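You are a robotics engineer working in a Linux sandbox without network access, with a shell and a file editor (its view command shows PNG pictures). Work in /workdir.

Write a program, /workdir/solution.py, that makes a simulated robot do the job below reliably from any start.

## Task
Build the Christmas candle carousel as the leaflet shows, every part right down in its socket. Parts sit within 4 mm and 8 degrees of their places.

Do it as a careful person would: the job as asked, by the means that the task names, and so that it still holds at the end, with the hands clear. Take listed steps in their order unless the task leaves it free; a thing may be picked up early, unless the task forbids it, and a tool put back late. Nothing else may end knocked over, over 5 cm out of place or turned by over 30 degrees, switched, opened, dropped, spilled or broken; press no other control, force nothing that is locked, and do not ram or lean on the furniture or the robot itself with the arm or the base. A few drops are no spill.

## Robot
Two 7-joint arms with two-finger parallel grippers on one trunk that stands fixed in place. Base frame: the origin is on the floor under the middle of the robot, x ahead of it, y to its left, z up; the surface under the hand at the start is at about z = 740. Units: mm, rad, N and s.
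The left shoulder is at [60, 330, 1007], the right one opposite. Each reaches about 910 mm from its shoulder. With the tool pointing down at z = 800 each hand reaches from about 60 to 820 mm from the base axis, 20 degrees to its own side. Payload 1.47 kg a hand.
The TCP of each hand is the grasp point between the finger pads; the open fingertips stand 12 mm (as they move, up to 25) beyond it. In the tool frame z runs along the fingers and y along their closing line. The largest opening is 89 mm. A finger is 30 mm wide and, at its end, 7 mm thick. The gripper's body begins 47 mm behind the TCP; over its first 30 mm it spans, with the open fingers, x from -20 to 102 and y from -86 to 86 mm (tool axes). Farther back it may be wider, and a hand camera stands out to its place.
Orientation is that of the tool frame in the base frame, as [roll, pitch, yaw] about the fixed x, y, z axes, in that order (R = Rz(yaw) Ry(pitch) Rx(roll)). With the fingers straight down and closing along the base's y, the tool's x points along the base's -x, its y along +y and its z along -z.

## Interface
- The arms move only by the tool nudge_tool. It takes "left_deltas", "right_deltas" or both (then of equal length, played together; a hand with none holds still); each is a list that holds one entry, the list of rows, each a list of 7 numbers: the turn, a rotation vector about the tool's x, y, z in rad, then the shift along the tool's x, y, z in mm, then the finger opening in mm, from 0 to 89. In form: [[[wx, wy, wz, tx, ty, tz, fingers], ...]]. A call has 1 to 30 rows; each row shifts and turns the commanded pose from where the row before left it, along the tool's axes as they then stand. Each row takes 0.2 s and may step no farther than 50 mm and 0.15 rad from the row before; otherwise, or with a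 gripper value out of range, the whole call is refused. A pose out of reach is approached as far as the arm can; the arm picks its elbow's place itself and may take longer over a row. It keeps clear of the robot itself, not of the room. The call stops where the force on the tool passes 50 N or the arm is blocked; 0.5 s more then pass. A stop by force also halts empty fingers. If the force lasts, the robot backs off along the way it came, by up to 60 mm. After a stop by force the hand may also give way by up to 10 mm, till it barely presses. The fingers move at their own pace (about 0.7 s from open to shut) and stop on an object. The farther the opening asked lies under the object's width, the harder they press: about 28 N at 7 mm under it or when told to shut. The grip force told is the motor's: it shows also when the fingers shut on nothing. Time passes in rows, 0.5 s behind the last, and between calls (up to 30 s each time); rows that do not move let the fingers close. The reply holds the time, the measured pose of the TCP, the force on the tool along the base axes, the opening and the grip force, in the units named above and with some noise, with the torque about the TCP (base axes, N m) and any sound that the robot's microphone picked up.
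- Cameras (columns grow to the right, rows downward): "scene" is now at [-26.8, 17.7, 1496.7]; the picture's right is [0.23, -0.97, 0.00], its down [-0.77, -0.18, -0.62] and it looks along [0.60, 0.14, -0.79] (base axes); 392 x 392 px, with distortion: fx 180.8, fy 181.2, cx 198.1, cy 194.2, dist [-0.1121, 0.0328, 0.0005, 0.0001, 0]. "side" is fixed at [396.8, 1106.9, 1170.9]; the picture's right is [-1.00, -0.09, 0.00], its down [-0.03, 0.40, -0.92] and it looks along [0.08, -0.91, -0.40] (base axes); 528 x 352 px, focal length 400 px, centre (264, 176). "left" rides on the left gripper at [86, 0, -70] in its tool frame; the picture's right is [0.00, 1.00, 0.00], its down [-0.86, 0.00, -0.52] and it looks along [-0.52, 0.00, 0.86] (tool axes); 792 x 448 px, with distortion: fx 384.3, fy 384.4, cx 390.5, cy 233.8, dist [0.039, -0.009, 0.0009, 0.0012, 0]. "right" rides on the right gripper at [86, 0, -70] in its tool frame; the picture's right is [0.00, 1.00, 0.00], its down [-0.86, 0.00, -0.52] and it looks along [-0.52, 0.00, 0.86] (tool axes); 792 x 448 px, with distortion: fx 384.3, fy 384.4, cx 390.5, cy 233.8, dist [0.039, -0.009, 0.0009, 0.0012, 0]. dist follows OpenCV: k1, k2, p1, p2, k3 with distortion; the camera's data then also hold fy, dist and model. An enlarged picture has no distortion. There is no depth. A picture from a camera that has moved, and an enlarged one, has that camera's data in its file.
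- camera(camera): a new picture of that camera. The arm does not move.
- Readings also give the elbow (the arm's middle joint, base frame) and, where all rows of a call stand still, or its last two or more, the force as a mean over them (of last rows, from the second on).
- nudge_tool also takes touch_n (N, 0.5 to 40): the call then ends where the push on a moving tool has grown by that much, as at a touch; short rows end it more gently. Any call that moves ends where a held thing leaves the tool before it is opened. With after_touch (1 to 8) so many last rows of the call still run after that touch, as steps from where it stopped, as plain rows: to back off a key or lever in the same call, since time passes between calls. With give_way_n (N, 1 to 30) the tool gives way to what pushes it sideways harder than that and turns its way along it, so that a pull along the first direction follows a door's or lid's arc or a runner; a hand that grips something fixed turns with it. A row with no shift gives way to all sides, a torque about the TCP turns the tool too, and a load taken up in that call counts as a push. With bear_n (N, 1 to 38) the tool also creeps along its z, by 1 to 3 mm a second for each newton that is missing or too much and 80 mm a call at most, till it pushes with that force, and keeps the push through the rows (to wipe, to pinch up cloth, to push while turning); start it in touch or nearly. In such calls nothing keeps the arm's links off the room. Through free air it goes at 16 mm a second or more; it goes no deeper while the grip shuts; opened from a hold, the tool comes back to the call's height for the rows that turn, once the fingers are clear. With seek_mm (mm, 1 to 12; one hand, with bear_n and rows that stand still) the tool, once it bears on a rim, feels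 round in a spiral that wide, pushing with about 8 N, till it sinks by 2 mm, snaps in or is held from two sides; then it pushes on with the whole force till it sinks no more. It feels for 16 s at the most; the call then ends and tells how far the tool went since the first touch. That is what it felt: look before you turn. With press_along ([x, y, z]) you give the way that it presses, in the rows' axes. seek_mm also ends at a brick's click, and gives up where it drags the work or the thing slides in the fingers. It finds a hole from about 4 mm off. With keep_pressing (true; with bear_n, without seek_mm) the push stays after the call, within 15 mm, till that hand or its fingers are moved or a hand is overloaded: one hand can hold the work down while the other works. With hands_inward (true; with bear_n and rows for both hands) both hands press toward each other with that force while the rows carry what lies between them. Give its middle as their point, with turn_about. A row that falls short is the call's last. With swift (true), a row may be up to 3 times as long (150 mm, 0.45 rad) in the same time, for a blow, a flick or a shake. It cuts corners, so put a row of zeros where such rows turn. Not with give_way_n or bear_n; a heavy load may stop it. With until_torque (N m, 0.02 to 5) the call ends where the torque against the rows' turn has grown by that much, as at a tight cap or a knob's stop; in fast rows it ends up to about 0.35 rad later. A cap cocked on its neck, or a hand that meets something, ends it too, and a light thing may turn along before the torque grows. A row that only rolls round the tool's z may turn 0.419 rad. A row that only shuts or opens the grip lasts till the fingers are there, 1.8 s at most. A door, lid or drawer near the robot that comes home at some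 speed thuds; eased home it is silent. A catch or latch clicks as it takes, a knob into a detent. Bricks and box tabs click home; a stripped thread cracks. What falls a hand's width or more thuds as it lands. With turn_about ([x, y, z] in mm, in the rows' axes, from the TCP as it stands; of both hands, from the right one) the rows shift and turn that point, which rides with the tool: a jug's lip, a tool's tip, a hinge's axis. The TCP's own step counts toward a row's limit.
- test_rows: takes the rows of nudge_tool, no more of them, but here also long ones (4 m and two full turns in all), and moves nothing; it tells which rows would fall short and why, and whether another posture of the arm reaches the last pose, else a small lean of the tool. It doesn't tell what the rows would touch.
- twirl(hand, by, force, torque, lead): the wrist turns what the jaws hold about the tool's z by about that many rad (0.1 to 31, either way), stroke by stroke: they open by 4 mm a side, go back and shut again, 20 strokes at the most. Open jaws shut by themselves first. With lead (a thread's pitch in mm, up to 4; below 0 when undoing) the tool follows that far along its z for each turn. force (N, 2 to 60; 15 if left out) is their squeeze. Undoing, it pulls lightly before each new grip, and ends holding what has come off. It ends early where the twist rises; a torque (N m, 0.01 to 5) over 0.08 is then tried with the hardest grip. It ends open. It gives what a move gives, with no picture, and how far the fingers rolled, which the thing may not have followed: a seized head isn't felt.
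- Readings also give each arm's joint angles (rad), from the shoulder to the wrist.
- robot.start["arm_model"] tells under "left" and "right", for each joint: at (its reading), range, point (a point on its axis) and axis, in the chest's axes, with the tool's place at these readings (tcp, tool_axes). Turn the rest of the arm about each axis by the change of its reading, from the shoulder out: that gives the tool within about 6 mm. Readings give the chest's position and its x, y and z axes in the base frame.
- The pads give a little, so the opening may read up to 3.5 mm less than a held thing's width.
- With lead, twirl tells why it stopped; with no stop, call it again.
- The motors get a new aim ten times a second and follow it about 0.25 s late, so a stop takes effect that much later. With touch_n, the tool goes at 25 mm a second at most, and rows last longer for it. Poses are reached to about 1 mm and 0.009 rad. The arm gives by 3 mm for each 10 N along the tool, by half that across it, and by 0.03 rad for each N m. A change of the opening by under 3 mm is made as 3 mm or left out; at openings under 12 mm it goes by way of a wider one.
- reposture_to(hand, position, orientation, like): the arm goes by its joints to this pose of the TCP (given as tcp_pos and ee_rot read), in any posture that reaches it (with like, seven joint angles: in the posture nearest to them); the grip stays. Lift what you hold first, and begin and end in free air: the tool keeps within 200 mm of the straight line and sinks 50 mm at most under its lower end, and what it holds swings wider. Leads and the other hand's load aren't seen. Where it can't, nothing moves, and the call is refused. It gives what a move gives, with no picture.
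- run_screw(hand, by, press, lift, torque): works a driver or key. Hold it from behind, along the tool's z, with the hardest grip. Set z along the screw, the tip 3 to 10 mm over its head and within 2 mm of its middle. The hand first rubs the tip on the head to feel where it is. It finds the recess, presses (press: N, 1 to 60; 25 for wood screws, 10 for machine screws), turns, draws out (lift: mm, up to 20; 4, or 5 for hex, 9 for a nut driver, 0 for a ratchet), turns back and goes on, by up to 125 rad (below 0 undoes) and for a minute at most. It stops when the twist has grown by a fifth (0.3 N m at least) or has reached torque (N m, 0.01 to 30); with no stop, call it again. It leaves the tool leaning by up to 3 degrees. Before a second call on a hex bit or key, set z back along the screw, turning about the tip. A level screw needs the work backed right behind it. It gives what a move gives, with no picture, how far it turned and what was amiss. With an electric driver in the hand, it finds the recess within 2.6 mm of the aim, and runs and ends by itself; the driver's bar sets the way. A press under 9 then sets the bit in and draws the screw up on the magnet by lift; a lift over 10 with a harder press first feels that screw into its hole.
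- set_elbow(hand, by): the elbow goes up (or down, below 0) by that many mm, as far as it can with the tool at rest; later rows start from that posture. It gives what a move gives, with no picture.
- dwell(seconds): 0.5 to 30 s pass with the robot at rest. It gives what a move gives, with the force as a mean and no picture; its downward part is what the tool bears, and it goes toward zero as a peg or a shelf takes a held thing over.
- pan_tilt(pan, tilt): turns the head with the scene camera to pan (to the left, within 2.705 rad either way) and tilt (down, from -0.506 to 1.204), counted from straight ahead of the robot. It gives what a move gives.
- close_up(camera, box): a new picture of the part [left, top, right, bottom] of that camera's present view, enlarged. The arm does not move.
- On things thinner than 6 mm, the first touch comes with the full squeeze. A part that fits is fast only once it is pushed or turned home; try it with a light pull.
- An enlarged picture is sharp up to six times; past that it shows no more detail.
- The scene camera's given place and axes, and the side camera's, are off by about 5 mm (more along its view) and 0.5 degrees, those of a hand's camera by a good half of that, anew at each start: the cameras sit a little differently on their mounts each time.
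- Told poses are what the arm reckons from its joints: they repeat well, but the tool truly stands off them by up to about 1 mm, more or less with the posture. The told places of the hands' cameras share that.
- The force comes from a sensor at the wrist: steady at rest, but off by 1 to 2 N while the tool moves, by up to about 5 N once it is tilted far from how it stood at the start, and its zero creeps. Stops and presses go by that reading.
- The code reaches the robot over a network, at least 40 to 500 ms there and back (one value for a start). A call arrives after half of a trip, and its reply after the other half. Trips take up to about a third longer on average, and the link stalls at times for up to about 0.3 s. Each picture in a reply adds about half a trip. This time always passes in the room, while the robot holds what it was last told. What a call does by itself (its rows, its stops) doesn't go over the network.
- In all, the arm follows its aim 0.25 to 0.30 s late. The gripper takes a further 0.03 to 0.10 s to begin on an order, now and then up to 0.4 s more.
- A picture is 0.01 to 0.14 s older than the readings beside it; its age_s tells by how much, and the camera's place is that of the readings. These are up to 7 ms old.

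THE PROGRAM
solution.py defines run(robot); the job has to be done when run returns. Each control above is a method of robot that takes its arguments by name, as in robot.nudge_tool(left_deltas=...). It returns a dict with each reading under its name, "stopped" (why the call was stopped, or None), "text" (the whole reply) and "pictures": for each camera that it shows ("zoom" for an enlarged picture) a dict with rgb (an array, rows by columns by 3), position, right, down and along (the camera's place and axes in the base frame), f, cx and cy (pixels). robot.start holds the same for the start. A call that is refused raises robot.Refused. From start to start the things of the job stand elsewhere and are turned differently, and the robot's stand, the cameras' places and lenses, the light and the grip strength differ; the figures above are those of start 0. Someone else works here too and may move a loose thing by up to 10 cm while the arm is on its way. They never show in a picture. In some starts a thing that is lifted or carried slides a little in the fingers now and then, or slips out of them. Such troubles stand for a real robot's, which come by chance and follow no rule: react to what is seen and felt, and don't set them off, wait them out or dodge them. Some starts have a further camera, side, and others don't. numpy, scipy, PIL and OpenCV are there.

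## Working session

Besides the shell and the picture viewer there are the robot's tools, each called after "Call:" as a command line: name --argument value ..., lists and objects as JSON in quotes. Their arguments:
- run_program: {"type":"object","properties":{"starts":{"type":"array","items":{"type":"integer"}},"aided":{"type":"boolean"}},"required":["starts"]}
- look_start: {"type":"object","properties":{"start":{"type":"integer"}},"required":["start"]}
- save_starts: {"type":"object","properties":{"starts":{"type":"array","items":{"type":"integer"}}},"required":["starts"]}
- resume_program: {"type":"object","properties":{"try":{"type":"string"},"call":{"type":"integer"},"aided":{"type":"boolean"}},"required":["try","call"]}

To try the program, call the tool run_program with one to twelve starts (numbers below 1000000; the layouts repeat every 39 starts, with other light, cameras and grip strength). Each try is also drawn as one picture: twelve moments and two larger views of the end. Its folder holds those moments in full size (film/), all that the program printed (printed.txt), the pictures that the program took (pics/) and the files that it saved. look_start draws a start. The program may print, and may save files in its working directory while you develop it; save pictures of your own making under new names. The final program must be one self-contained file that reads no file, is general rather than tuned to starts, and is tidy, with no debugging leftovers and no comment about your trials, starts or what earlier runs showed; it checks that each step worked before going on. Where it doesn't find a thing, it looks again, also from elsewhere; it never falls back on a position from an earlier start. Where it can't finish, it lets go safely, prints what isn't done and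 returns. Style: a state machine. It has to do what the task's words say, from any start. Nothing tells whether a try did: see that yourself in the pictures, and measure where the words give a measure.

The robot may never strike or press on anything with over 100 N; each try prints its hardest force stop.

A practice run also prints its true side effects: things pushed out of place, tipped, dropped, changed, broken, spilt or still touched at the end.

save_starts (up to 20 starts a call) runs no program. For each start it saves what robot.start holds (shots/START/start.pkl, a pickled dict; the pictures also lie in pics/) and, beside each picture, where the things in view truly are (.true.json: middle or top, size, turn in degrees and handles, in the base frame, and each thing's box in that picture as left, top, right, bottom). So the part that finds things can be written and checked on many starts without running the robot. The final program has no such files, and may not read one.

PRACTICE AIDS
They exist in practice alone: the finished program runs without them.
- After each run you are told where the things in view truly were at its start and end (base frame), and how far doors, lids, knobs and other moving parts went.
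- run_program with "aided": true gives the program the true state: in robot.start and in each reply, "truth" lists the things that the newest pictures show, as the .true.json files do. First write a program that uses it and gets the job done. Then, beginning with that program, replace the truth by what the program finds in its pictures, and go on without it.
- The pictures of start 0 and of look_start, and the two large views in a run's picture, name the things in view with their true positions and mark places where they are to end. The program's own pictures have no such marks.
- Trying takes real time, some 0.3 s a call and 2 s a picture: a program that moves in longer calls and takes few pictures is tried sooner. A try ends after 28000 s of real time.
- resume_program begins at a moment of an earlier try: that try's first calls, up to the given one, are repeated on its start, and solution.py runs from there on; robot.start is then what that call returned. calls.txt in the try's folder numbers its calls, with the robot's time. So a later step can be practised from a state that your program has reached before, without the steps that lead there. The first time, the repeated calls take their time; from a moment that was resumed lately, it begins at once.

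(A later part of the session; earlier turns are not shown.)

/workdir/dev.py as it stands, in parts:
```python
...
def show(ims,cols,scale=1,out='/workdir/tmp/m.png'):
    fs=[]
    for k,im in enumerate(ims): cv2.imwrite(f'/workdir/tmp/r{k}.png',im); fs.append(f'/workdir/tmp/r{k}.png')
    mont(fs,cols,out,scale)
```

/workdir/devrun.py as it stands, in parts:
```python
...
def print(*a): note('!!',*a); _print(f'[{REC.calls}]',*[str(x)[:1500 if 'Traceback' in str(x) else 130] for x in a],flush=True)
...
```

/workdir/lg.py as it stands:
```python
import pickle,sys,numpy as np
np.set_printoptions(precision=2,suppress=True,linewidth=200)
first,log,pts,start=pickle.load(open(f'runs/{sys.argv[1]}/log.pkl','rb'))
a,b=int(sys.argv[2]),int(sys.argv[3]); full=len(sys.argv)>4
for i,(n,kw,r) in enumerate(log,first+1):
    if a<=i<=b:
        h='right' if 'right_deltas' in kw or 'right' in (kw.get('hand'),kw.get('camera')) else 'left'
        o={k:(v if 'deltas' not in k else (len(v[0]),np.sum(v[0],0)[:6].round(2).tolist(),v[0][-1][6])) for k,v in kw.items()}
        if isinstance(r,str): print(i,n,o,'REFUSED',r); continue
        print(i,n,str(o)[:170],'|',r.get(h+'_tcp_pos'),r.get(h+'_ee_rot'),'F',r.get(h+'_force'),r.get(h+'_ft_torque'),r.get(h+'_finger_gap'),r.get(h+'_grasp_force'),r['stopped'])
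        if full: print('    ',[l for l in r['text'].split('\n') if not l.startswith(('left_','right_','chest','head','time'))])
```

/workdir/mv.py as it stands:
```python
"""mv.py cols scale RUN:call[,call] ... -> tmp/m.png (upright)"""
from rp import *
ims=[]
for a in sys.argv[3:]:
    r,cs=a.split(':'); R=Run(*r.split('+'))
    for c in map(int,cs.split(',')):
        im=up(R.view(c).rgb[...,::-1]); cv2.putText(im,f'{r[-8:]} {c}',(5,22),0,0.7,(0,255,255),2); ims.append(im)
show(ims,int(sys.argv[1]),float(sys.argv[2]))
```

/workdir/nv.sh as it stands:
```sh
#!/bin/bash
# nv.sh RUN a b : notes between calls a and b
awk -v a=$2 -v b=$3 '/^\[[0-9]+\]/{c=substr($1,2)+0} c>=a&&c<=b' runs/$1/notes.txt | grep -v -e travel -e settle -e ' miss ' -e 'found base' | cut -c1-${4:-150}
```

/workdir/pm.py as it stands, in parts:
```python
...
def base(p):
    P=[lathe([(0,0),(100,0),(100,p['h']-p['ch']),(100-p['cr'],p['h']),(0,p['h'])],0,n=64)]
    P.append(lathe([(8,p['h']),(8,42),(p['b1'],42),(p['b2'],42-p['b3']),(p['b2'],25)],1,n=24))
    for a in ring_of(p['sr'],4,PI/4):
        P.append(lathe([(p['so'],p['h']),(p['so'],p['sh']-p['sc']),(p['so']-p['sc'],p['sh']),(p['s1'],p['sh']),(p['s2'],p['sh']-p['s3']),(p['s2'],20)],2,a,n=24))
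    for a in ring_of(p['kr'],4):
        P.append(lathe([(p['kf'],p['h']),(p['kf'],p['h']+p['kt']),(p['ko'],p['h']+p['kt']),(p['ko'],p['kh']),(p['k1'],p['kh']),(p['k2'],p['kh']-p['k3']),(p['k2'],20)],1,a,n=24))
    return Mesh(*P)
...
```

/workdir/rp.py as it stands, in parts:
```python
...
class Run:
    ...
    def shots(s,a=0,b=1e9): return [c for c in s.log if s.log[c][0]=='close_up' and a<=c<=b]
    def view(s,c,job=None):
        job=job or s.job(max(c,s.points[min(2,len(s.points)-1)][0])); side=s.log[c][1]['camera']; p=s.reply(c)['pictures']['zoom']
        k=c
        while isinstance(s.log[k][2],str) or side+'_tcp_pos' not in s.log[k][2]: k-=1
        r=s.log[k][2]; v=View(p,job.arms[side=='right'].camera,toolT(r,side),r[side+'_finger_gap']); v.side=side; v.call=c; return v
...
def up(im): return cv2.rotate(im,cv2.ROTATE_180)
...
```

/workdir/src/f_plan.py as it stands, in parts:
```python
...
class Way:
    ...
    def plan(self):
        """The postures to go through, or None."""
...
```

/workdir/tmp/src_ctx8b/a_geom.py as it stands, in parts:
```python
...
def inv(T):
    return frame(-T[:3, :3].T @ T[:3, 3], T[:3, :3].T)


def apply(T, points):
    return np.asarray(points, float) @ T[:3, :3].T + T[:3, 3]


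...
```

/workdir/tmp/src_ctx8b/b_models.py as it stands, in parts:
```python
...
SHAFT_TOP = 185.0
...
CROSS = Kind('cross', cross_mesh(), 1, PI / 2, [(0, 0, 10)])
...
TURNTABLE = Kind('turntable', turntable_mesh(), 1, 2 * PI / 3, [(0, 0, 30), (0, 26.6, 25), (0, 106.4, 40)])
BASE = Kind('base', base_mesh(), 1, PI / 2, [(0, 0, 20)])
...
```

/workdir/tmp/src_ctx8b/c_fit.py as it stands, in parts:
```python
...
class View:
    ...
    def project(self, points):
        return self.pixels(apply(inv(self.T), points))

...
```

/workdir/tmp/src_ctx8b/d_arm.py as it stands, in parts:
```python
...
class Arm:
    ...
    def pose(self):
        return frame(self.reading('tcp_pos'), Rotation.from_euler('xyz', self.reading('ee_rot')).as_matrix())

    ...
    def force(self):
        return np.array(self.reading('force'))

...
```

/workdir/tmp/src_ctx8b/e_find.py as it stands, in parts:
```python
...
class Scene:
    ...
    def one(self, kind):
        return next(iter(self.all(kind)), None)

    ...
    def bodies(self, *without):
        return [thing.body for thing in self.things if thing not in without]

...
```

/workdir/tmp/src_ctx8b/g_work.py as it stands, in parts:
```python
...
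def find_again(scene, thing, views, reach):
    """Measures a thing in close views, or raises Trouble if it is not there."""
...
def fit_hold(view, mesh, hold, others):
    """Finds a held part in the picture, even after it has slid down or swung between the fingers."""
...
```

```bash
cd /workdir && grep "scene" runs/033_start115/notes.txt | sed -n 2,5p | grep -o "post at[^;]*;" | tr '\n' ' ' | fold -w 260; echo; ./nv.sh 033_start115 150 210 200 | grep -v "settle\|travel\|posture\|scene" | head -30; ./nv.sh 033_start115 389 435 200 | grep -v "settle\|travel\|posture\|scene" | head -30;  python mv.py 3 0.66 033_start115:289,290,387 033_start75:317,351
```

```text
post at [613, 8, 828]*; post at [659, 405, 814]; post at [658, 360, 813]; post at [555, 189, 749]; post at [612, 8, 828]*; post at [628, 104, 827]*; post at [516, 24, 827]*; post at [535, -58, 1049]; post at [613, 8, 828]*; post at [628, 104, 827]*; post at [5
16, 24, 827]*; post at [486, -24, 1049]; post at [613, 8, 828]*; post at [629, 104, 828]*; post at [517, 24, 828]*; 
[151] CARRY t=332 real=676
[154] INSERT t=340 real=681
   hold [-0.    0.03  0.37] [-0.   0.2  0. ] 0.87 0.86 0.91 464
   in 0 [ 0.05 -0.56 -0.23] [-0.2 -0.3  0.1] stopped in row 15
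[163] RELEASE t=354 real=697
   found post at [612, 8, 828] [ 0.03 -0.04  0.97] [-0.1  0.1  0.3] z 761.57 0.91 0.97 242
   seated post 2 [ 0.03 -0.03  0.97] [-0.1  0.   0. ]
[166] CHOOSE t=357 real=704
[166] PICK t=357 real=705
   plan post at [656, 268, 814] left CARRY 16.1 lean 0 cost 0.8
   found post at [656, 268, 814] [-0.58  0.73 -0.42] [ 0.3  0.3 -2.3] z 747.03 0.85 0.97 227
   down [-0.3  -0.14 -0.42] [-0.2 -0.1 -0.1] None
   grip 15.7 16.1 27.9 [ 0.  -0.1 -0.3]
   drawn 0.02 0.29
   lifted 15.7 [-0.2 -0.1 -0.5] 0.4
   hold [-0.8  -0.15  2.19] [0.1 0.5 0.1] 0.83 0.79 0.99 459
[178] CARRY t=380 real=722
!! drop post at [650, 203, 860]
!! CARRY: the post has slipped from the left hand
[181] RECOVER t=386 real=726
[183] SURVEY t=390 real=728
   review post at [650, 202, 860] [ 0.5  1.2 -0. ] 0.49 0.02
   review tree at [579, 36, 820] [ 0.1 -0.4 -0.2] 0.55 0.84
   review tree at [540, 72, 819] [ 0.3 -0.2 -1.5] 0.71 0.69
[210] CHOOSE t=444 real=811
[210] PICK t=444 real=813
   plan post at [659, 405, 814] left CARRY 16.1 lean -10 cost 0.9
   found post at [659, 405, 814] [-1.29  1.14 -0.4 ] [0.7 1.  0.2] z 746.76 0.81 1.0 241
   around vane at [560, -119, 760] 0.58 0.05
   down [ 0.09  0.37 -0.79] [-0.1  0.2 -0.2] None
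[389] CHOOSE t=834 real=1276
[389] PICK t=834 real=1282
   plan cross at [487, 476, 746] left CARRY 16.0 lean 0 cost 1.4
   found cross at [487, 476, 746] [ 1.81  0.54 -1.39] [-0.1 -0.3 -0.1] z 738.62 0.75 0.98 709
   down [ 0.23  0.47 -0.68] [-0.1 -0.2 -0.5] None
   grip 16.0 16.0 22.7 [-0.2 -0.2 -0.5]
   lifted 16.0 [-0.2  0.  -1.1] 0.7
   slid? 0.65 0.57 0.65 0.57 [-0. -0. -0.]
   hold [-0.71  0.14 -0.23] [-0.  -0.3 -0.1] 0.65 0.57 0.86 442
[405] CARRY t=866 real=1317
[409] INSERT t=875 real=1328
   slid? 0.66 0.59 0.66 0.59 [ 0. -0.  0.]
   hold [ 0.13  0.04 -0.12] [-0.1  0.1 -0.1] 0.66 0.59 0.91 442
   around candle at [608, 316, 783] 0.67 0.08
   found turntable at [569, 64, 854] [ 0.2  -1.45  0.99] [-0.5  0.7  2.4] z 762.2 0.65 0.69 856
   in 0 [-0.53 -0.61 11.56] [ 0.  -0.2  0.1] stopped in row 8 
   press [-0.32 -0.46  2.96] [-0.1 -0.2  4.6] None
   centre [-0.1 -0.3  0.2] stopped in row 8 
   in 0 [-0.36 -0.52 -0.34] [ 0.1 -0.3  0.4] stopped in row 15
[428] RELEASE t=920 real=1412
   found cross at [572, 64, 889] [-0.51  0.39 -1.66] [0.2 0.  0.5] z 881.13 0.37 0.15 726
!! RELEASE: the cross at [572, 64, 889] is not where it was
[431] RECOVER t=924 real=1428
[433] SURVEY t=930 real=1436
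   review turntable at [574, 63, 854] [-2.5  0.4 -1.1] 0.66 0.57
   review cross at [573, 64, 889] [-0.5  0.1  0.3] 0.45 0.15
   review post at [534, 121, 828] [-0.1  0.  -1.4] 0.32 0.03
   review tree at [584, 34, 820] [-0.1 -0.2 -1.1] 0.58 0.03
   review tree at [594, 86, 821] [-0.6  0.1 -0.5] 0.55 0.75
   review tree at [544, 68, 821] [-0.3 -0.1 -0.9] 0.53 0.64Traceback (most recent call last):
  File "/workdir/mv.py", line 7, in <module>
    im=up(R.view(c).rgb[...,::-1]); cv2.putText(im,f'{r[-8:]} {c}',(5,22),0,0.7,(0,255,255),2); ims.append(im)
          ~~~~~~^^^
  File "/workdir/rp.py", line 23, in view
    job=job or s.job(max(c,s.points[min(2,len(s.points)-1)][0])); side=s.log[c][1]['camera']; p=s.reply(c)['pictures']['zoom']
                                                                       ~~~~~~~~~~~^^^^^^^^^^
KeyError: 'camera'
```

```bash
cd /workdir && python lg.py 033_start115 409 433 | cut -c1-250; python - <<'E'
from rp import *
R=Run('033_start115'); print(R.shots(286,292),R.shots(405,433)); R=Run('033_start75'); print(R.shots(313,318))
E
```

```text
409 reposture_to {'hand': 'left', 'position': [593.6163245605037, 35.566575081113804, 992.0956539793324], 'like': [0.5010140584805242, 0.47294289773851766, 0.000586530214617212, 1.3364523 | [593.8, 36.0, 991.7] [3.141, -0.011, -0.951] F [-0.2, -0.3, 
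410 close_up {'camera': 'left', 'box': [135, 159, 646, 448]} | None None F None None None None None
411 close_up {'camera': 'left', 'box': [0, 0, 792, 448]} | None None F None None None None None
412 nudge_tool {'left_deltas': (1, [0.0, 0.0, 0.0, 0.0, -30.0, 0.0], 8.000000000000021)} | [617.8, 52.5, 991.2] [3.14, -0.011, -0.951] F [-0.2, -0.7, -0.9] [0.08, -0.04, -0.01] 16.0 22.3 None
413 close_up {'camera': 'left', 'box': [0, 0, 792, 448]} | None None F None None None None None
414 nudge_tool {'left_deltas': (2, [0.0, 0.0, 0.0, -0.0, 60.0, -0.0], 8.000000000000021)} | [568.6, 18.4, 991.7] [-3.14, -0.009, -0.951] F [-0.1, -0.1, -1.0] [0.01, -0.01, -0.02] 16.0 22.6 None
415 close_up {'camera': 'left', 'box': [0, 0, 792, 448]} | None None F None None None None None
416 nudge_tool {'left_deltas': (4, [0.02, 0.01, 0.0, -3.53, -24.0, 12.57], 8.000000000000021)} | [587.3, 35.1, 979.6] [-3.119, -0.027, -0.951] F [0.1, -0.2, -0.7] [0.02, 0.0, -0.01] 16.0 22.7 None
417 nudge_tool {'left_deltas': (2, [-0.0, 0.0, -0.0, -0.37, 0.14, -0.03], 8.000000000000021)} | [586.4, 35.1, 979.8] [-3.119, -0.027, -0.951] F [-0.2, -0.1, -0.8] [0.0, -0.04, -0.01] 16.0 22.4 None
418 nudge_tool {'left_deltas': (13, [0.0, 0.0, 0.0, -0.15, -0.09, 18.37], 8.000000000000021), 'touch_n': 4} | [587.1, 34.6, 972.9] [-3.119, -0.024, -0.951] F [0.0, -0.2, 0.1] [0.06, 0.03, -0.01] 16.0 22.6 stopped in row 8 (left hand): the force on th
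419 nudge_tool {'left_deltas': (10, [0.0, 0.0, 0.0, -0.1, -0.05, 11.56], 8.000000000000021), 'touch_n': 9} | [587.2, 34.7, 964.2] [-3.117, -0.021, -0.952] F [-0.1, -0.2, 4.6] [0.22, 0.15, 0.0] 16.0 22.8 None
420 nudge_tool {'left_deltas': (8, [-0.02, -0.02, -0.0, 0.49, -4.56, 29.62], 8.000000000000021), 'touch_n': 6} | [590.8, 36.1, 942.4] [-3.134, -0.009, -0.951] F [-0.1, -0.3, 0.2] [0.05, -0.02, -0.01] 16.0 22.7 stopped in row 8 (left hand): the force 
421 nudge_tool {'left_deltas': (3, [0.0, -0.0, 0.0, 0.14, -0.96, 15.58], 8.000000000000021)} | [594.1, 34.3, 940.4] [-3.131, -0.023, -0.951] F [-0.4, -0.2, 15.5] [0.01, -0.02, -0.02] 16.0 22.9 None
422 nudge_tool {'left_deltas': (4, [-0.02, -0.01, 0.0, -6.53, 1.04, 27.05], 8.000000000000021)} | [588.9, 39.1, 910.6] [3.138, -0.007, -0.953] F [0.0, -0.4, 12.4] [0.0, -0.05, -0.01] 15.7 20.6 None
423 nudge_tool {'left_deltas': (3, [0.0, 0.0, -0.0, 3.55, -0.71, -16.3], 8.000000000000021)} | [589.0, 38.5, 915.8] [3.129, 0.009, -0.951] F [0.1, -0.3, -0.9] [0.03, 0.01, -0.01] 15.7 19.9 None
424 nudge_tool {'left_deltas': (4, [0.01, 0.01, 0.0, 6.52, -2.48, -24.79], 8.000000000000021)} | [595.3, 35.1, 940.5] [-3.138, -0.004, -0.951] F [0.0, -0.3, -1.2] [0.03, -0.01, -0.01] 15.7 20.5 None
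425 nudge_tool {'left_deltas': (2, [-0.0, 0.0, 0.0, -3.31, 1.96, 13.61], 8.000000000000021)} | [591.8, 35.9, 927.4] [3.138, -0.009, -0.951] F [0.0, -0.3, -1.0] [0.04, 0.0, -0.01] 15.7 20.5 None
426 nudge_tool {'left_deltas': (2, [0.0, -0.0, 0.0, -0.13, -0.14, 0.31], 8.000000000000021)} | [591.7, 36.5, 926.7] [-3.14, -0.002, -0.951] F [0.1, -0.2, -0.9] [0.03, 0.01, -0.01] 15.7 20.2 None
427 close_up {'camera': 'left', 'box': [129, 28, 653, 324]} | None None F None None None None None
428 nudge_tool {'left_deltas': (16, [0.0, 0.0, 0.0, -0.11, 0.08, 23.69], 8.000000000000021), 'touch_n': 4} | [592.5, 36.1, 910.7] [-3.14, -0.003, -0.951] F [0.1, -0.3, 0.4] [-0.01, -0.02, -0.02] 15.7 20.4 stopped in row 15 (left hand): the force on t
429 nudge_tool {'left_deltas': (2, [0.0, 0.0, 0.0, 0.0, 0.0, 0.0], 28.00000000000002)} | [592.2, 36.0, 910.7] [-3.14, -0.005, -0.951] F [0.0, -0.4, -0.6] [0.05, 0.0, -0.01] 28.5 0.0 None
430 nudge_tool {'left_deltas': (9, [0.0, 0.0, 0.0, 0.19, -0.0, -80.0], 28.00000000000002)} | [591.4, 35.9, 990.2] [-3.14, -0.005, -0.951] F [-0.1, -0.1, -0.7] [0.01, -0.01, -0.02] 28.5 0.0 None
431 close_up {'camera': 'left', 'box': [0, 0, 792, 448]} | None None F None None None None None
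432 nudge_tool {'left_deltas': (2, [0.0, 0.0, 0.0, 0.0, 0.0, 0.0], 28.5)} | [591.4, 36.0, 990.1] [-3.14, -0.005, -0.951] F [-0.1, -0.2, -0.9] [0.03, -0.01, -0.01] 28.5 0.0 None
433 nudge_tool {'left_deltas': (6, [0.0, 0.0, 0.0, 0.22, 0.0, -45.0], 28.5), 'touch_n': 10} | [591.2, 36.4, 1035.4] [-3.14, -0.005, -0.951] F [-0.1, -0.2, -0.9] [0.04, -0.01, -0.02] 28.5 0.0 None
[286, 289, 290] [405, 410, 411, 413, 415, 427, 431]
[316, 317]
```

```bash
cd /workdir && python mv.py 3 0.62 033_start115:411,415,427,431,290 033_start75:317
```

```text
(no output)
```

View /workdir/tmp/m.png

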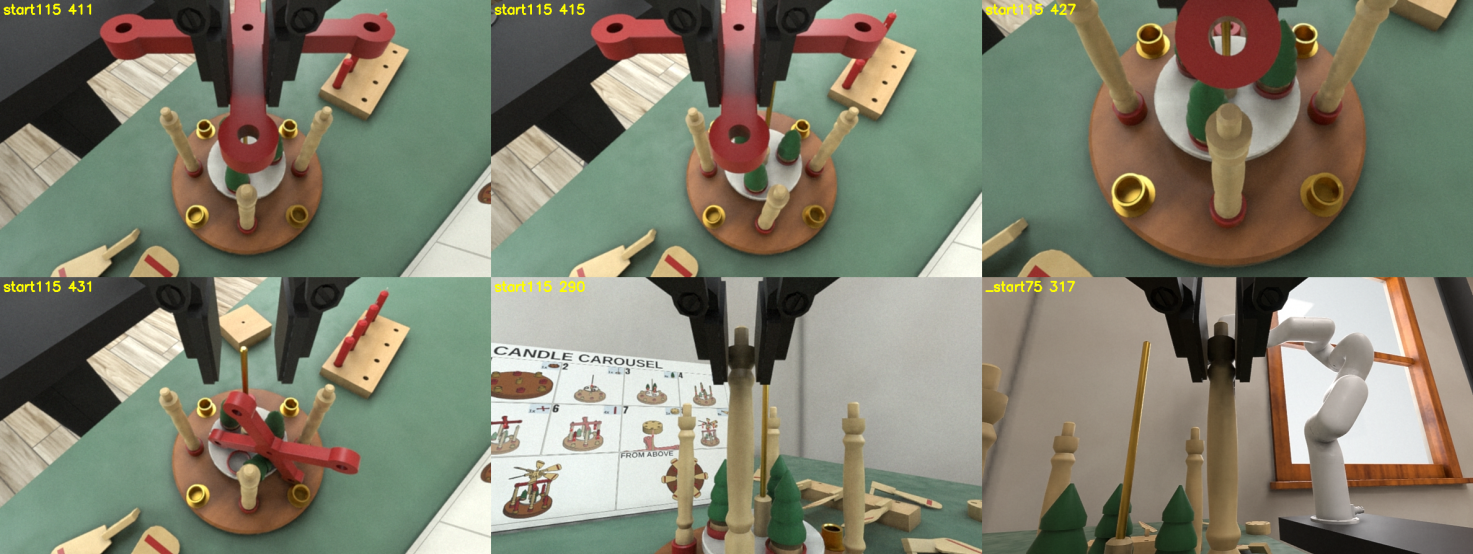

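```bash
cd /workdir
python - <<'E'
import glob,re
for f in sorted(glob.glob('runs/0*/notes.txt')):
    if int(f[5:8])<22: continue
    L=open(f).read().splitlines()
    for i,l in enumerate(L):
        if l.startswith('   centre'):
            j=i
            while 'found turntable' not in L[j] and j>i-14: j-=1
            out=[re.sub(r'\s+',' ',x)[:70] if 'found' not in x else ' '.join(x.split()[-3:]) for x in L[j:i+1] if not x.startswith('   settle')]
            out=[o.replace('stopped in row','S') for o in out]
            print(f[5:17],' | '.join(out))
E
```

```text
023_start31/ 0.76 0.86 1080 |  in 0 [-0.97 0.1 -0.59] [ 0.1 0.4 -0.1] None |  centre [0.4 0.4 0. ] None
023_start9/n 0.71 0.66 874 |  in 0 [-0.07 -0.43 0.01] [ 0.3 -0.3 0.1] None |  centre [ 0.2 -0.4 0. ] None
025_start41/ 0.69 0.75 868 |  in 0 [ 0. 0.27 -0.16] [-0.2 -0.2 -0.1] None |  centre [-0.4 -0.4 -0.2] None
025_start45/ 0.76 0.75 827 |  in 0 [ 0.83 -0.49 0.28] [-0.1 1. -0.4] None |  centre [-0.3 0.4 -0.2] None
025_start48/ 0.73 0.67 825 |  in 0 [ 0.45 -0.01 -0.14] [-0.1 0.1 -0.1] None |  centre [ 0. -0.3 -0.3] None
025_start54/ 0.74 0.71 962 |  in 0 [-0.43 0.23 -0.22] [ 0.4 -0.6 0. ] None |  centre [ 0.3 -0.5 -0.1] None
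025_start56/ 0.68 0.72 845 |  in 0 [ 0.04 -0. 0.23] [ 0.1 0.1 -0.4] None |  centre [-0.3 0.3 -0.1] None
025_start58/ 0.66 0.68 892 |  in 0 [ 0.11 -0.02 -0.81] [-0.1 -0.1 -0.1] None |  centre [-0.3 0.2 -0.1] None
025_start59/ 0.75 0.72 840 |  in 0 [-0.12 0.02 -0.46] [-0.2 -0.3 -0.2] None |  centre [-0.2 -0.2 -0.2] None
025_start63/ 0.69 0.74 876 |  in 0 [-0.25 0.13 0.44] [ 0.6 0.2 -0.9] None |  centre [ 0.4 0.3 -1.3] None
025_start70/ 0.73 0.72 874 |  in 0 [-0.67 -0.56 -0.45] [ 0. 0. -0.1] None |  centre [ 0.2 -0.3 0.2] None
025_start74/ 0.65 0.73 865 |  in 0 [ 0.16 0.22 -0.43] [ 0. -0.4 -0.2] None |  centre [ 0.5 0.1 -0.3] None
025_start76/ 0.71 0.71 852 |  in 0 [-0.47 -0.08 0.04] [-0.1 -0.2 -0.1] None |  centre [-0.1 0. 0.1] None
027_start102 0.73 0.75 914 |  in 0 [-0.51 0.42 0.1 ] [0.2 0.1 0. ] None |  centre [ 0. 0.1 -0.1] None
027_start40/ 0.72 0.74 906 |  in 0 [ 0.46 0.05 -0.38] [-0.4 0.1 -0.3] None |  centre [-0.4 0.3 -0.4] None
027_start42/ 0.7 0.73 875 |  in 0 [-0.52 -0.3 0.03] [-0.1 0.3 -0.5] None |  centre [-0.2 0.1 -0.3] None
027_start43/ 0.69 0.67 828 |  in 0 [ 0.15 0.21 -0.47] [-0.1 0.1 -0.5] None |  centre [ 0. 0.1 -0.3] None
027_start44/ 0.65 0.68 879 |  in 0 [ 0.42 0.17 -0.62] [ 0.2 -0.1 -0.4] None |  centre [ 0.3 0.2 -0.2] None
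027_start46/ 0.67 0.68 975 |  in 0 [0.6 0.03 0.8 ] [ 0.2 -0.2 -0.3] None |  centre [ 0.1 0.3 -0.4] None
027_start49/ 0.73 0.77 775 |  in 0 [-0.61 0.46 -0.76] [-0.2 0.3 -0.8] None |  centre [ 0. -0.4 -0.8] None
027_start50/ 0.64 0.65 833 |  in 0 [-0.06 0.16 -0.12] [ 0.1 0. -0.7] None |  centre [-0.3 -0.2 -0.5] None
027_start51/ 0.69 0.69 867 |  in 0 [ 0.29 0.24 -0.02] [ 0.2 -0.1 -0.1] None |  centre [ 0.1 0.1 -0.2] None
027_start52/ 0.69 0.69 937 |  in 0 [-0.05 -0.54 -0.32] [ 0.3 -0.3 0.1] None |  centre [0.2 0. 0. ] None
027_start55/ 0.72 0.71 984 |  in 0 [ 0.08 -0.17 -0.56] [-0.7 0. -0.4] None |  centre [-0.6 0. -0.1] None
027_start93/ 0.74 0.72 966 |  in 0 [-0.31 0.05 -0.19] [ 0. -0.2 -0.7] None |  centre [ 0.5 -0.3 -0.5] None
028_start57/ 0.72 0.72 868 |  in 0 [-0.75 0.03 -0.15] [ 0. 0. -0.3] None |  centre [-0.4 0.1 -0.7] None
028_start60/ 0.63 0.56 944 |  in 0 [-0.01 0.04 0.29] [ 0.2 0.3 -0.2] None |  centre [-0.2 0.2 -0.3] None
028_start61/ 0.66 0.71 903 |  in 0 [-0.47 -0.58 1.09] [ 0.1 0.3 -0.6] None |  centre [ 0.5 0.1 -1. ] None
028_start62/ 0.67 0.73 871 |  in 0 [-0.13 -0.19 -0.19] [ 0. -0.4 -0.1] None |  centre [ 0. -0.5 0.1] None
028_start64/ 0.66 0.68 886 |  in 0 [-0.26 -0.37 -0.63] [-0.9 0.5 0.4] None |  centre [-0.2 1.1 0. ] None
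028_start65/ 0.66 0.64 900 |  in 0 [ 0.62 -0.46 0.28] [-0.3 0.3 -0.4] None |  centre [-0.3 0.4 -0.5] None
028_start66/ 0.69 0.74 942 |  in 0 [ 0.38 -0.04 -0.54] [ 0.1 0.7 -0.7] None |  centre [ 0.2 0.7 -0.7] None
028_start67/ 0.7 0.69 766 |  in 0 [0.21 0.25 0.02] [-0.3 -0.1 0.1] None |  centre [-0.4 0. -0.2] None
028_start68/ 0.74 0.78 828 |  in 0 [-0.42 0.4 -0.25] [-0.2 0. -0.7] None |  centre [-0.2 0.1 -0.7] None
028_start69/ 0.99 0.89 182 |  in -1.5 [-1.56 1.36 -0.49] [-0.2 0.2 -0.2] None |  centre [0. 0.1 0. ] None
028_start71/ 0.67 0.74 996 |  in 0 [-0.33 -0.25 -0.1 ] [ 0.1 0.4 -0.7] None |  centre [-0.2 -0.1 -0.2] None
028_start72/ 0.68 0.71 863 |  in 0 [-0.22 -0.24 0.01] [0.2 0.2 0.4] None |  centre [0.1 0.2 0.3] None
033_start112 0.7 0.7 902 |  in 0 [ 0.49 0.03 -0.21] [0. 0.2 0.2] None |  centre [-0.2 0.3 0.2] None
033_start113 0.64 0.7 906 |  in 0 [ 0.14 0.03 -0.2 ] [-0.4 -0.1 1.1] None |  centre [-0.5 0.1 0.5] None
033_start115 0.65 0.69 856 |  in 0 [-0.53 -0.61 11.56] [ 0. -0.2 0.1] S 8  |  press [-0.32 -0.46 2.96] [-0.1 -0.2 4.6] None |  centre [-0.1 -0.3 0.2] S 8 
033_start75/ 0.7 0.72 946 |  in 0 [ 0.07 0.23 -0.09] [ 0.2 -0.4 -0.7] None |  centre [ 0. -0.2 -0.5] None
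033_start77/ 0.74 0.58 907 |  in 0 [ 0.02 -0.29 -0.32] [ 0.1 -0.3 -0.8] None |  centre [-0.1 -0.1 -0.7] None
033_start78/ 0.63 0.61 969 |  in 0 [ 0.3 0.03 -0.05] [ 0.3 -0.2 -0.1] None |  centre [ 0.4 -0.2 -0.1] None
033_start87/ 0.74 0.7 869 |  in 0 [-0.05 0.06 -0.42] [ 0.2 -0.2 -0.7] None |  centre [ 0.4 0.2 -0.7] None
033_start92/ 0.71 0.73 880 |  in 0 [-0.15 -0.52 -0.55] [ 0. 0. -0.6] None |  centre [-0.3 0.1 -0.9] None
033_start95/ 0.66 0.63 900 |  in 0 [-0.13 0.35 -0.39] [ 0.5 -0.6 0.1] None |  centre [ 0.5 -0.6 0.1] None
033_start98/ 0.68 0.73 886 |  in 0 [0.32 0.62 0.3 ] [ 0.2 -0.6 0.1] None |  centre [ 0.3 -0.5 0.1] None
```

```bash
cd /workdir && cat src/c_fit.py | sed -n 60,249p
```

```text
        masks = np.zeros((DARK + 1, *self.rgb.shape[:2]), np.uint8)
        for mesh, pose in bodies:
            for vertices, _, material in mesh.pieces:
                seen = apply(inv(self.T) @ pose, vertices)
                if seen[:, 2].max() > 20:
                    seen[:, 2] = np.maximum(seen[:, 2], 10)
                    outline = cv2.convexHull(np.round(self.pixels(seen)).astype(np.int32))
                    cv2.fillConvexPoly(masks[material], outline, 1)
        return masks > 0

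    def pixels(self, seen):
        return self.f * seen[..., :2] / np.maximum(seen[..., 2:], 1.0) + self.centre

    def project(self, points):
        return self.pixels(apply(inv(self.T), points))

    def inside(self, uv, border=0):
        return np.all((uv >= border) & (uv <= self.size - 1 - border), axis=-1)

    def on_level(self, uv, z):
        """Where the rays of these pixels meet the level z."""
        xy = (np.asarray(uv, float) - self.centre) / self.f
        ray = np.concatenate([xy, np.ones_like(xy[..., :1])], -1) @ self.T[:3, :3].T
        return self.T[:3, 3] + ray * (z - self.T[2, 3]) / np.minimum(ray[..., 2:], -0.02)

    def scale_at(self, point):
        """Pixels to the millimetre."""
        return self.f / max(apply(inv(self.T), point)[2], 20.0)

    def sample(self, uv, blur):
        if blur not in self.blurs:
            smooth = cv2.GaussianBlur(self.rgb.astype(np.float32), (0, 0), blur)
            self.blurs[blur] = np.sqrt(smooth / (smooth.mean() + 1) + 0.05)
        return np.stack([ndimage.map_coordinates(self.blurs[blur][..., k], [uv[..., 1], uv[..., 0]],
                                                 order=1, mode='nearest') for k in range(3)], -1)

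    def hidden(self, seen, bodies):
        """Which of these points, in camera axes, lie behind one of the bodies (mesh, pose)."""
        out = np.zeros(len(seen), bool)
        ray = seen[:, :2] / seen[:, 2:]
        for mesh, pose in bodies if len(seen) else ():
            T = inv(self.T) @ pose
            middle = apply(T, mesh.middle)
            if np.linalg.norm(np.cross(unit(seen), middle), axis=1).min() > mesh.radius:
                continue
            corners = apply(T, mesh.V)[mesh.F]
            normal = mesh.normal @ T[:3, :3].T
            level = np.sum(normal * corners[:, 0], 1)
            front = (level < 0) & (corners[..., 2].min(1) > 5)
            corners, normal, level = corners[front], normal[front], level[front]
            shape = corners[..., :2] / corners[..., 2:]
            low, high = shape.min(1), shape.max(1)
            i, k = np.nonzero((ray[:, None, 0] >= low[:, 0]) & (ray[:, None, 0] <= high[:, 0])
                              & (ray[:, None, 1] >= low[:, 1]) & (ray[:, None, 1] <= high[:, 1]))
            d = shape[k] - ray[i, None]
            e = np.roll(d, -1, axis=1)
            within = np.all(d[..., 0] * e[..., 1] - d[..., 1] * e[..., 0] <= 0, axis=1)
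            toward = np.sum(normal[k] * seen[i], 1)
            before = (toward - level[k] < -0.25)
            out[i[within & before]] = True
        return out


def contour(view, mesh, pose, others=(), count=500):
    """Visible points of the mesh's outline and creases: edge, place along it, point and direction."""
    T = inv(view.T) @ pose
    eye = inv(T)[:3, 3]
    front = np.sum(mesh.normal * (eye - mesh.V[mesh.F[:, 0]]), 1) > 0
    one, two = front[mesh.sides[:, 0]], front[mesh.sides[:, 1]]
    edges = np.nonzero((one != two) | (mesh.crease & one))[0]
    ends = view.pixels(apply(T, mesh.V[mesh.E[edges]]))
    length = np.minimum(np.linalg.norm(ends[:, 1] - ends[:, 0], axis=1), 3000) + 1e-9
    run = np.cumsum(length)
    marks = np.arange(1.0, run[-1], max(run[-1] / (2 * count), 3.0))
    k = np.searchsorted(run, marks)
    edge, along = edges[k], 1 - (run[k] - marks) / length[k]
    a, b = mesh.V[mesh.E[edge, 0]], mesh.V[mesh.E[edge, 1]]
    points = a + (b - a) * along[:, None]
    seen = apply(T, points)
    keep = np.nonzero((seen[:, 2] > 20) & view.inside(view.pixels(seen), 4))[0]
    keep = keep[~view.hidden(seen[keep], [(mesh, pose), *others, *view.screens])]
    return edge[keep], along[keep], points[keep], unit(b - a)[keep]


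def edge_normals(view, pose, points, directions):
    uv = view.project(apply(pose, points))
    tangent = unit(view.project(apply(pose, points + 0.1 * directions)) - uv)
    return uv, np.c_[-tangent[:, 1], tangent[:, 0]]


def find_edges(view, uv, normal, reach):
    """The offset of the likeliest picture edge along each normal, and how clear it is (0 to 1)."""
    pitch = max(0.5, reach / 14)
    blur = 1.0 if reach < 8 else 1.6
    offsets = np.arange(-np.ceil(reach / pitch) - 2, np.ceil(reach / pitch) + 2.5) * pitch
    tangent = np.c_[normal[:, 1], -normal[:, 0]]
    line = uv[:, None] + offsets[:, None] * normal[:, None]
    colour = sum(view.sample(line + side * tangent[:, None], blur) for side in (-1.5, 0, 1.5)) / 3
    slope = np.linalg.norm(colour[:, 2:] - colour[:, :-2], axis=2) / (2 * pitch)
    left, mid, right = slope[:, :-2], slope[:, 1:-1], slope[:, 2:]
    offsets = offsets[2:-2]
    merit = np.where((mid >= left) & (mid > right), np.sqrt(mid), 0) / (1 + 2 * (offsets / reach) ** 2)
    rows, best = np.arange(len(uv)), merit.argmax(1)
    a, b, c = left[rows, best], mid[rows, best], right[rows, best]
    found = offsets[best] + pitch * np.clip((a - c) / np.minimum(2 * (a - 2 * b + c), -1e-9), -0.5, 0.5)
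    clear = np.clip((b - 0.006) / 0.02, 0, 1) * (merit[rows, best] > 0)
    return found, clear


def edge_misses(view, seen, normal, target):
    """By how many pixels each point misses its edge, and how that changes as the point moves."""
    depth = seen[:, 2:]
    slope = np.c_[normal, -np.sum(normal * seen[:, :2] / depth, 1)] * view.f / depth
    return np.sum(normal * (target - view.pixels(seen)), 1), slope


class Fit:
    """A fitted pose and the edges that its outline met.

    share tells how much of the outline was found, crosswise how much of what runs across the picture.
    """

    def __init__(self, pose, share=0.0, crosswise=0.0, points=0, matches=()):
        self.pose, self.share, self.crosswise, self.points, self.matches = pose, share, crosswise, points, matches


def fit_pose(mesh, pose, views, spread, reach=3.0, others=(), pivot=None, expected=None, axes=np.eye(3)):
    """Moves the pose until the mesh's edges lie on the pictures' edges.

    spread holds how far the pose may lie from the expected one: three turns (rad) and three
    shifts (mm) of the pivot along the axes. reach (mm) is how far edges are sought at first.
    """
    pivot = mesh.middle if pivot is None else pivot
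    expected = pose if expected is None else expected
    axes = np.kron(np.eye(2), axes)
    prior = axes @ np.diag(1 / np.asarray(spread, float) ** 2) @ axes.T
    for width in (reach, reach * 0.7, reach * 0.45, reach * 0.25, reach * 0.12, 0, 0):
        matches = []
        for view in views:
            _, _, points, directions = contour(view, mesh, pose, others)
            if len(points):
                uv, normal = edge_normals(view, pose, points, directions)
                pixels = max(width * view.scale_at(apply(pose, pivot)), 2.5)
                found, clear = find_edges(view, uv, normal, pixels)
                matches.append((view, points, normal, uv + found[:, None] * normal, clear, pixels))
        if not matches:
            return Fit(pose)
        for _ in range(4):
            centre = apply(pose, pivot)
            information = prior.copy()
            pull = prior @ np.r_[rotvec(expected[:3, :3] @ pose[:3, :3].T), apply(expected, pivot) - centre]
            met = []
            for view, points, normal, target, clear, pixels in matches:
                world = apply(pose, points)
                miss, slope = edge_misses(view, apply(inv(view.T), world), normal, target)
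                slope = slope @ view.T[:3, :3].T
                J = np.c_[np.cross(world - centre, slope), slope]
                scale = pixels / 3.5
                weight = clear / (1 + (miss / scale) ** 2) ** 2 / (2 * scale) ** 2
                information += J.T @ (J * weight[:, None])
                pull += J.T @ (miss * weight)
                met.append((clear > 0.1) & (np.abs(miss) < max(1.4, 0.2 * view.scale_at(centre))))
            step = np.linalg.solve(information, pull)
            pose = shifted(turned(pose, step[:3], centre), step[3:])
    met, across = np.concatenate(met), np.concatenate([match[2][:, 1] ** 2 for match in matches])
    return Fit(pose, met.mean(), met @ across / (across.sum() + 3), len(met), matches)


def slide_to_edges(view, mesh, pose, spread, reach, others=()):
    """Shifts the pose by up to reach mm across the picture, to where its outline meets most edges."""
    _, _, points, directions = contour(view, mesh, pose, others, count=200)
    if len(points) < 10:
        return pose
    uv, normal = edge_normals(view, pose, points, directions)
    centre = apply(pose, points).mean(0)
    pixels = reach * view.scale_at(centre)
    pitch = max(1.0, pixels / 16)
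    smooth = cv2.GaussianBlur(view.rgb.astype(np.float32), (0, 0), max(1.0, 0.6 * pitch))
    smooth = np.sqrt(smooth / (smooth.mean() + 1) + 0.05)
    gy, gx = np.gradient(smooth, axis=(0, 1))
    steps = np.arange(-np.ceil(pixels / pitch), np.ceil(pixels / pitch) + 1) * pitch
    grid = np.array(list(itertools.product(steps, steps)))
    u, v = np.moveaxis(np.clip(np.round(uv + grid[:, None]).astype(int), 0, view.size - 1), -1, 0)
    across = np.linalg.norm(gx[v, u] * normal[:, :1] + gy[v, u] * normal[:, 1:], axis=-1)
    along = np.linalg.norm(gx[v, u] * normal[:, 1:] - gy[v, u] * normal[:, :1], axis=-1)
    score = np.clip(across - along, 0, 0.05 / max(1.0, 0.6 * pitch)).mean(1)
    best = grid[np.argmax(score * (1 - 0.1 * np.sum(grid ** 2, 1) / pixels ** 2))]
    J = (view.project(centre + np.eye(3)) - view.project(centre)).T
    cover = np.diag(np.asarray(spread[3:], float) ** 2)
    return shifted(pose, cover @ J.T @ np.linalg.solve(J @ cover @ J.T + 0.25 * np.eye(2), best))
```

```bash
cd /workdir && cat > t51.py <<'E'
from rp import *
ims=[]
for run,c in (('033_start115',409),('028_start69',None)):
    R=Run(run)
    if c is None:
        c=[p[0] for p in R.points if p[1]=='INSERT' and R.job(p[0],'INSERT').plan.thing.kind is CROSS][0]
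    job=R.job(c,'INSERT'); sc=job.scene; arm=job.plan.arm; tt=sc.one(TURNTABLE); sh=R.shots(c,c+7); print(sh)
    v0=R.view(sh[0],job); th=arm.held
    fit=fit_hold(v0,th.kind.mesh,arm.hold,sc.bodies(th)); hold=inv(v0.tool)@fit.pose
    find_again(sc,sc.one(BASE),[R.view(sh[1],job)],8)
    vs=[R.view(k,job) for k in sh[2:4]]; th.pose=vs[1].tool@hold
    find_again(sc,tt,vs,8); print('tip',apply(tt.pose,SHAFT_TOP*Z), tt.pose[:3,2])
    for v in [R.view(sh[1],job)]+vs:
        im=v.rgb[...,::-1].copy(); p=apply(tt.pose,120*Z); u=v.project(p); h=100; s=5
        im=cv2.resize(cv2.getRectSubPix(im,(h,2*h),tuple(map(float,u))),None,fx=s,fy=s,interpolation=cv2.INTER_CUBIC)
        for z in range(60,186,5):
            w=(v.project(apply(tt.pose,z*Z))-u+[h/2,h])*s; cv2.circle(im,tuple(map(int,w)),3,(255,255,0),-1)
        ims.append(up(im))
show(ims,6,0.52)
E
python t51.py
```

```text
[410, 411, 413, 415]
tip [567.4   62.76 947.09] [-0.03  0.    1.  ]
[290, 291, 293, 295]
tip [544.62  32.22 948.06] [-0.04  0.03  1.  ]
```

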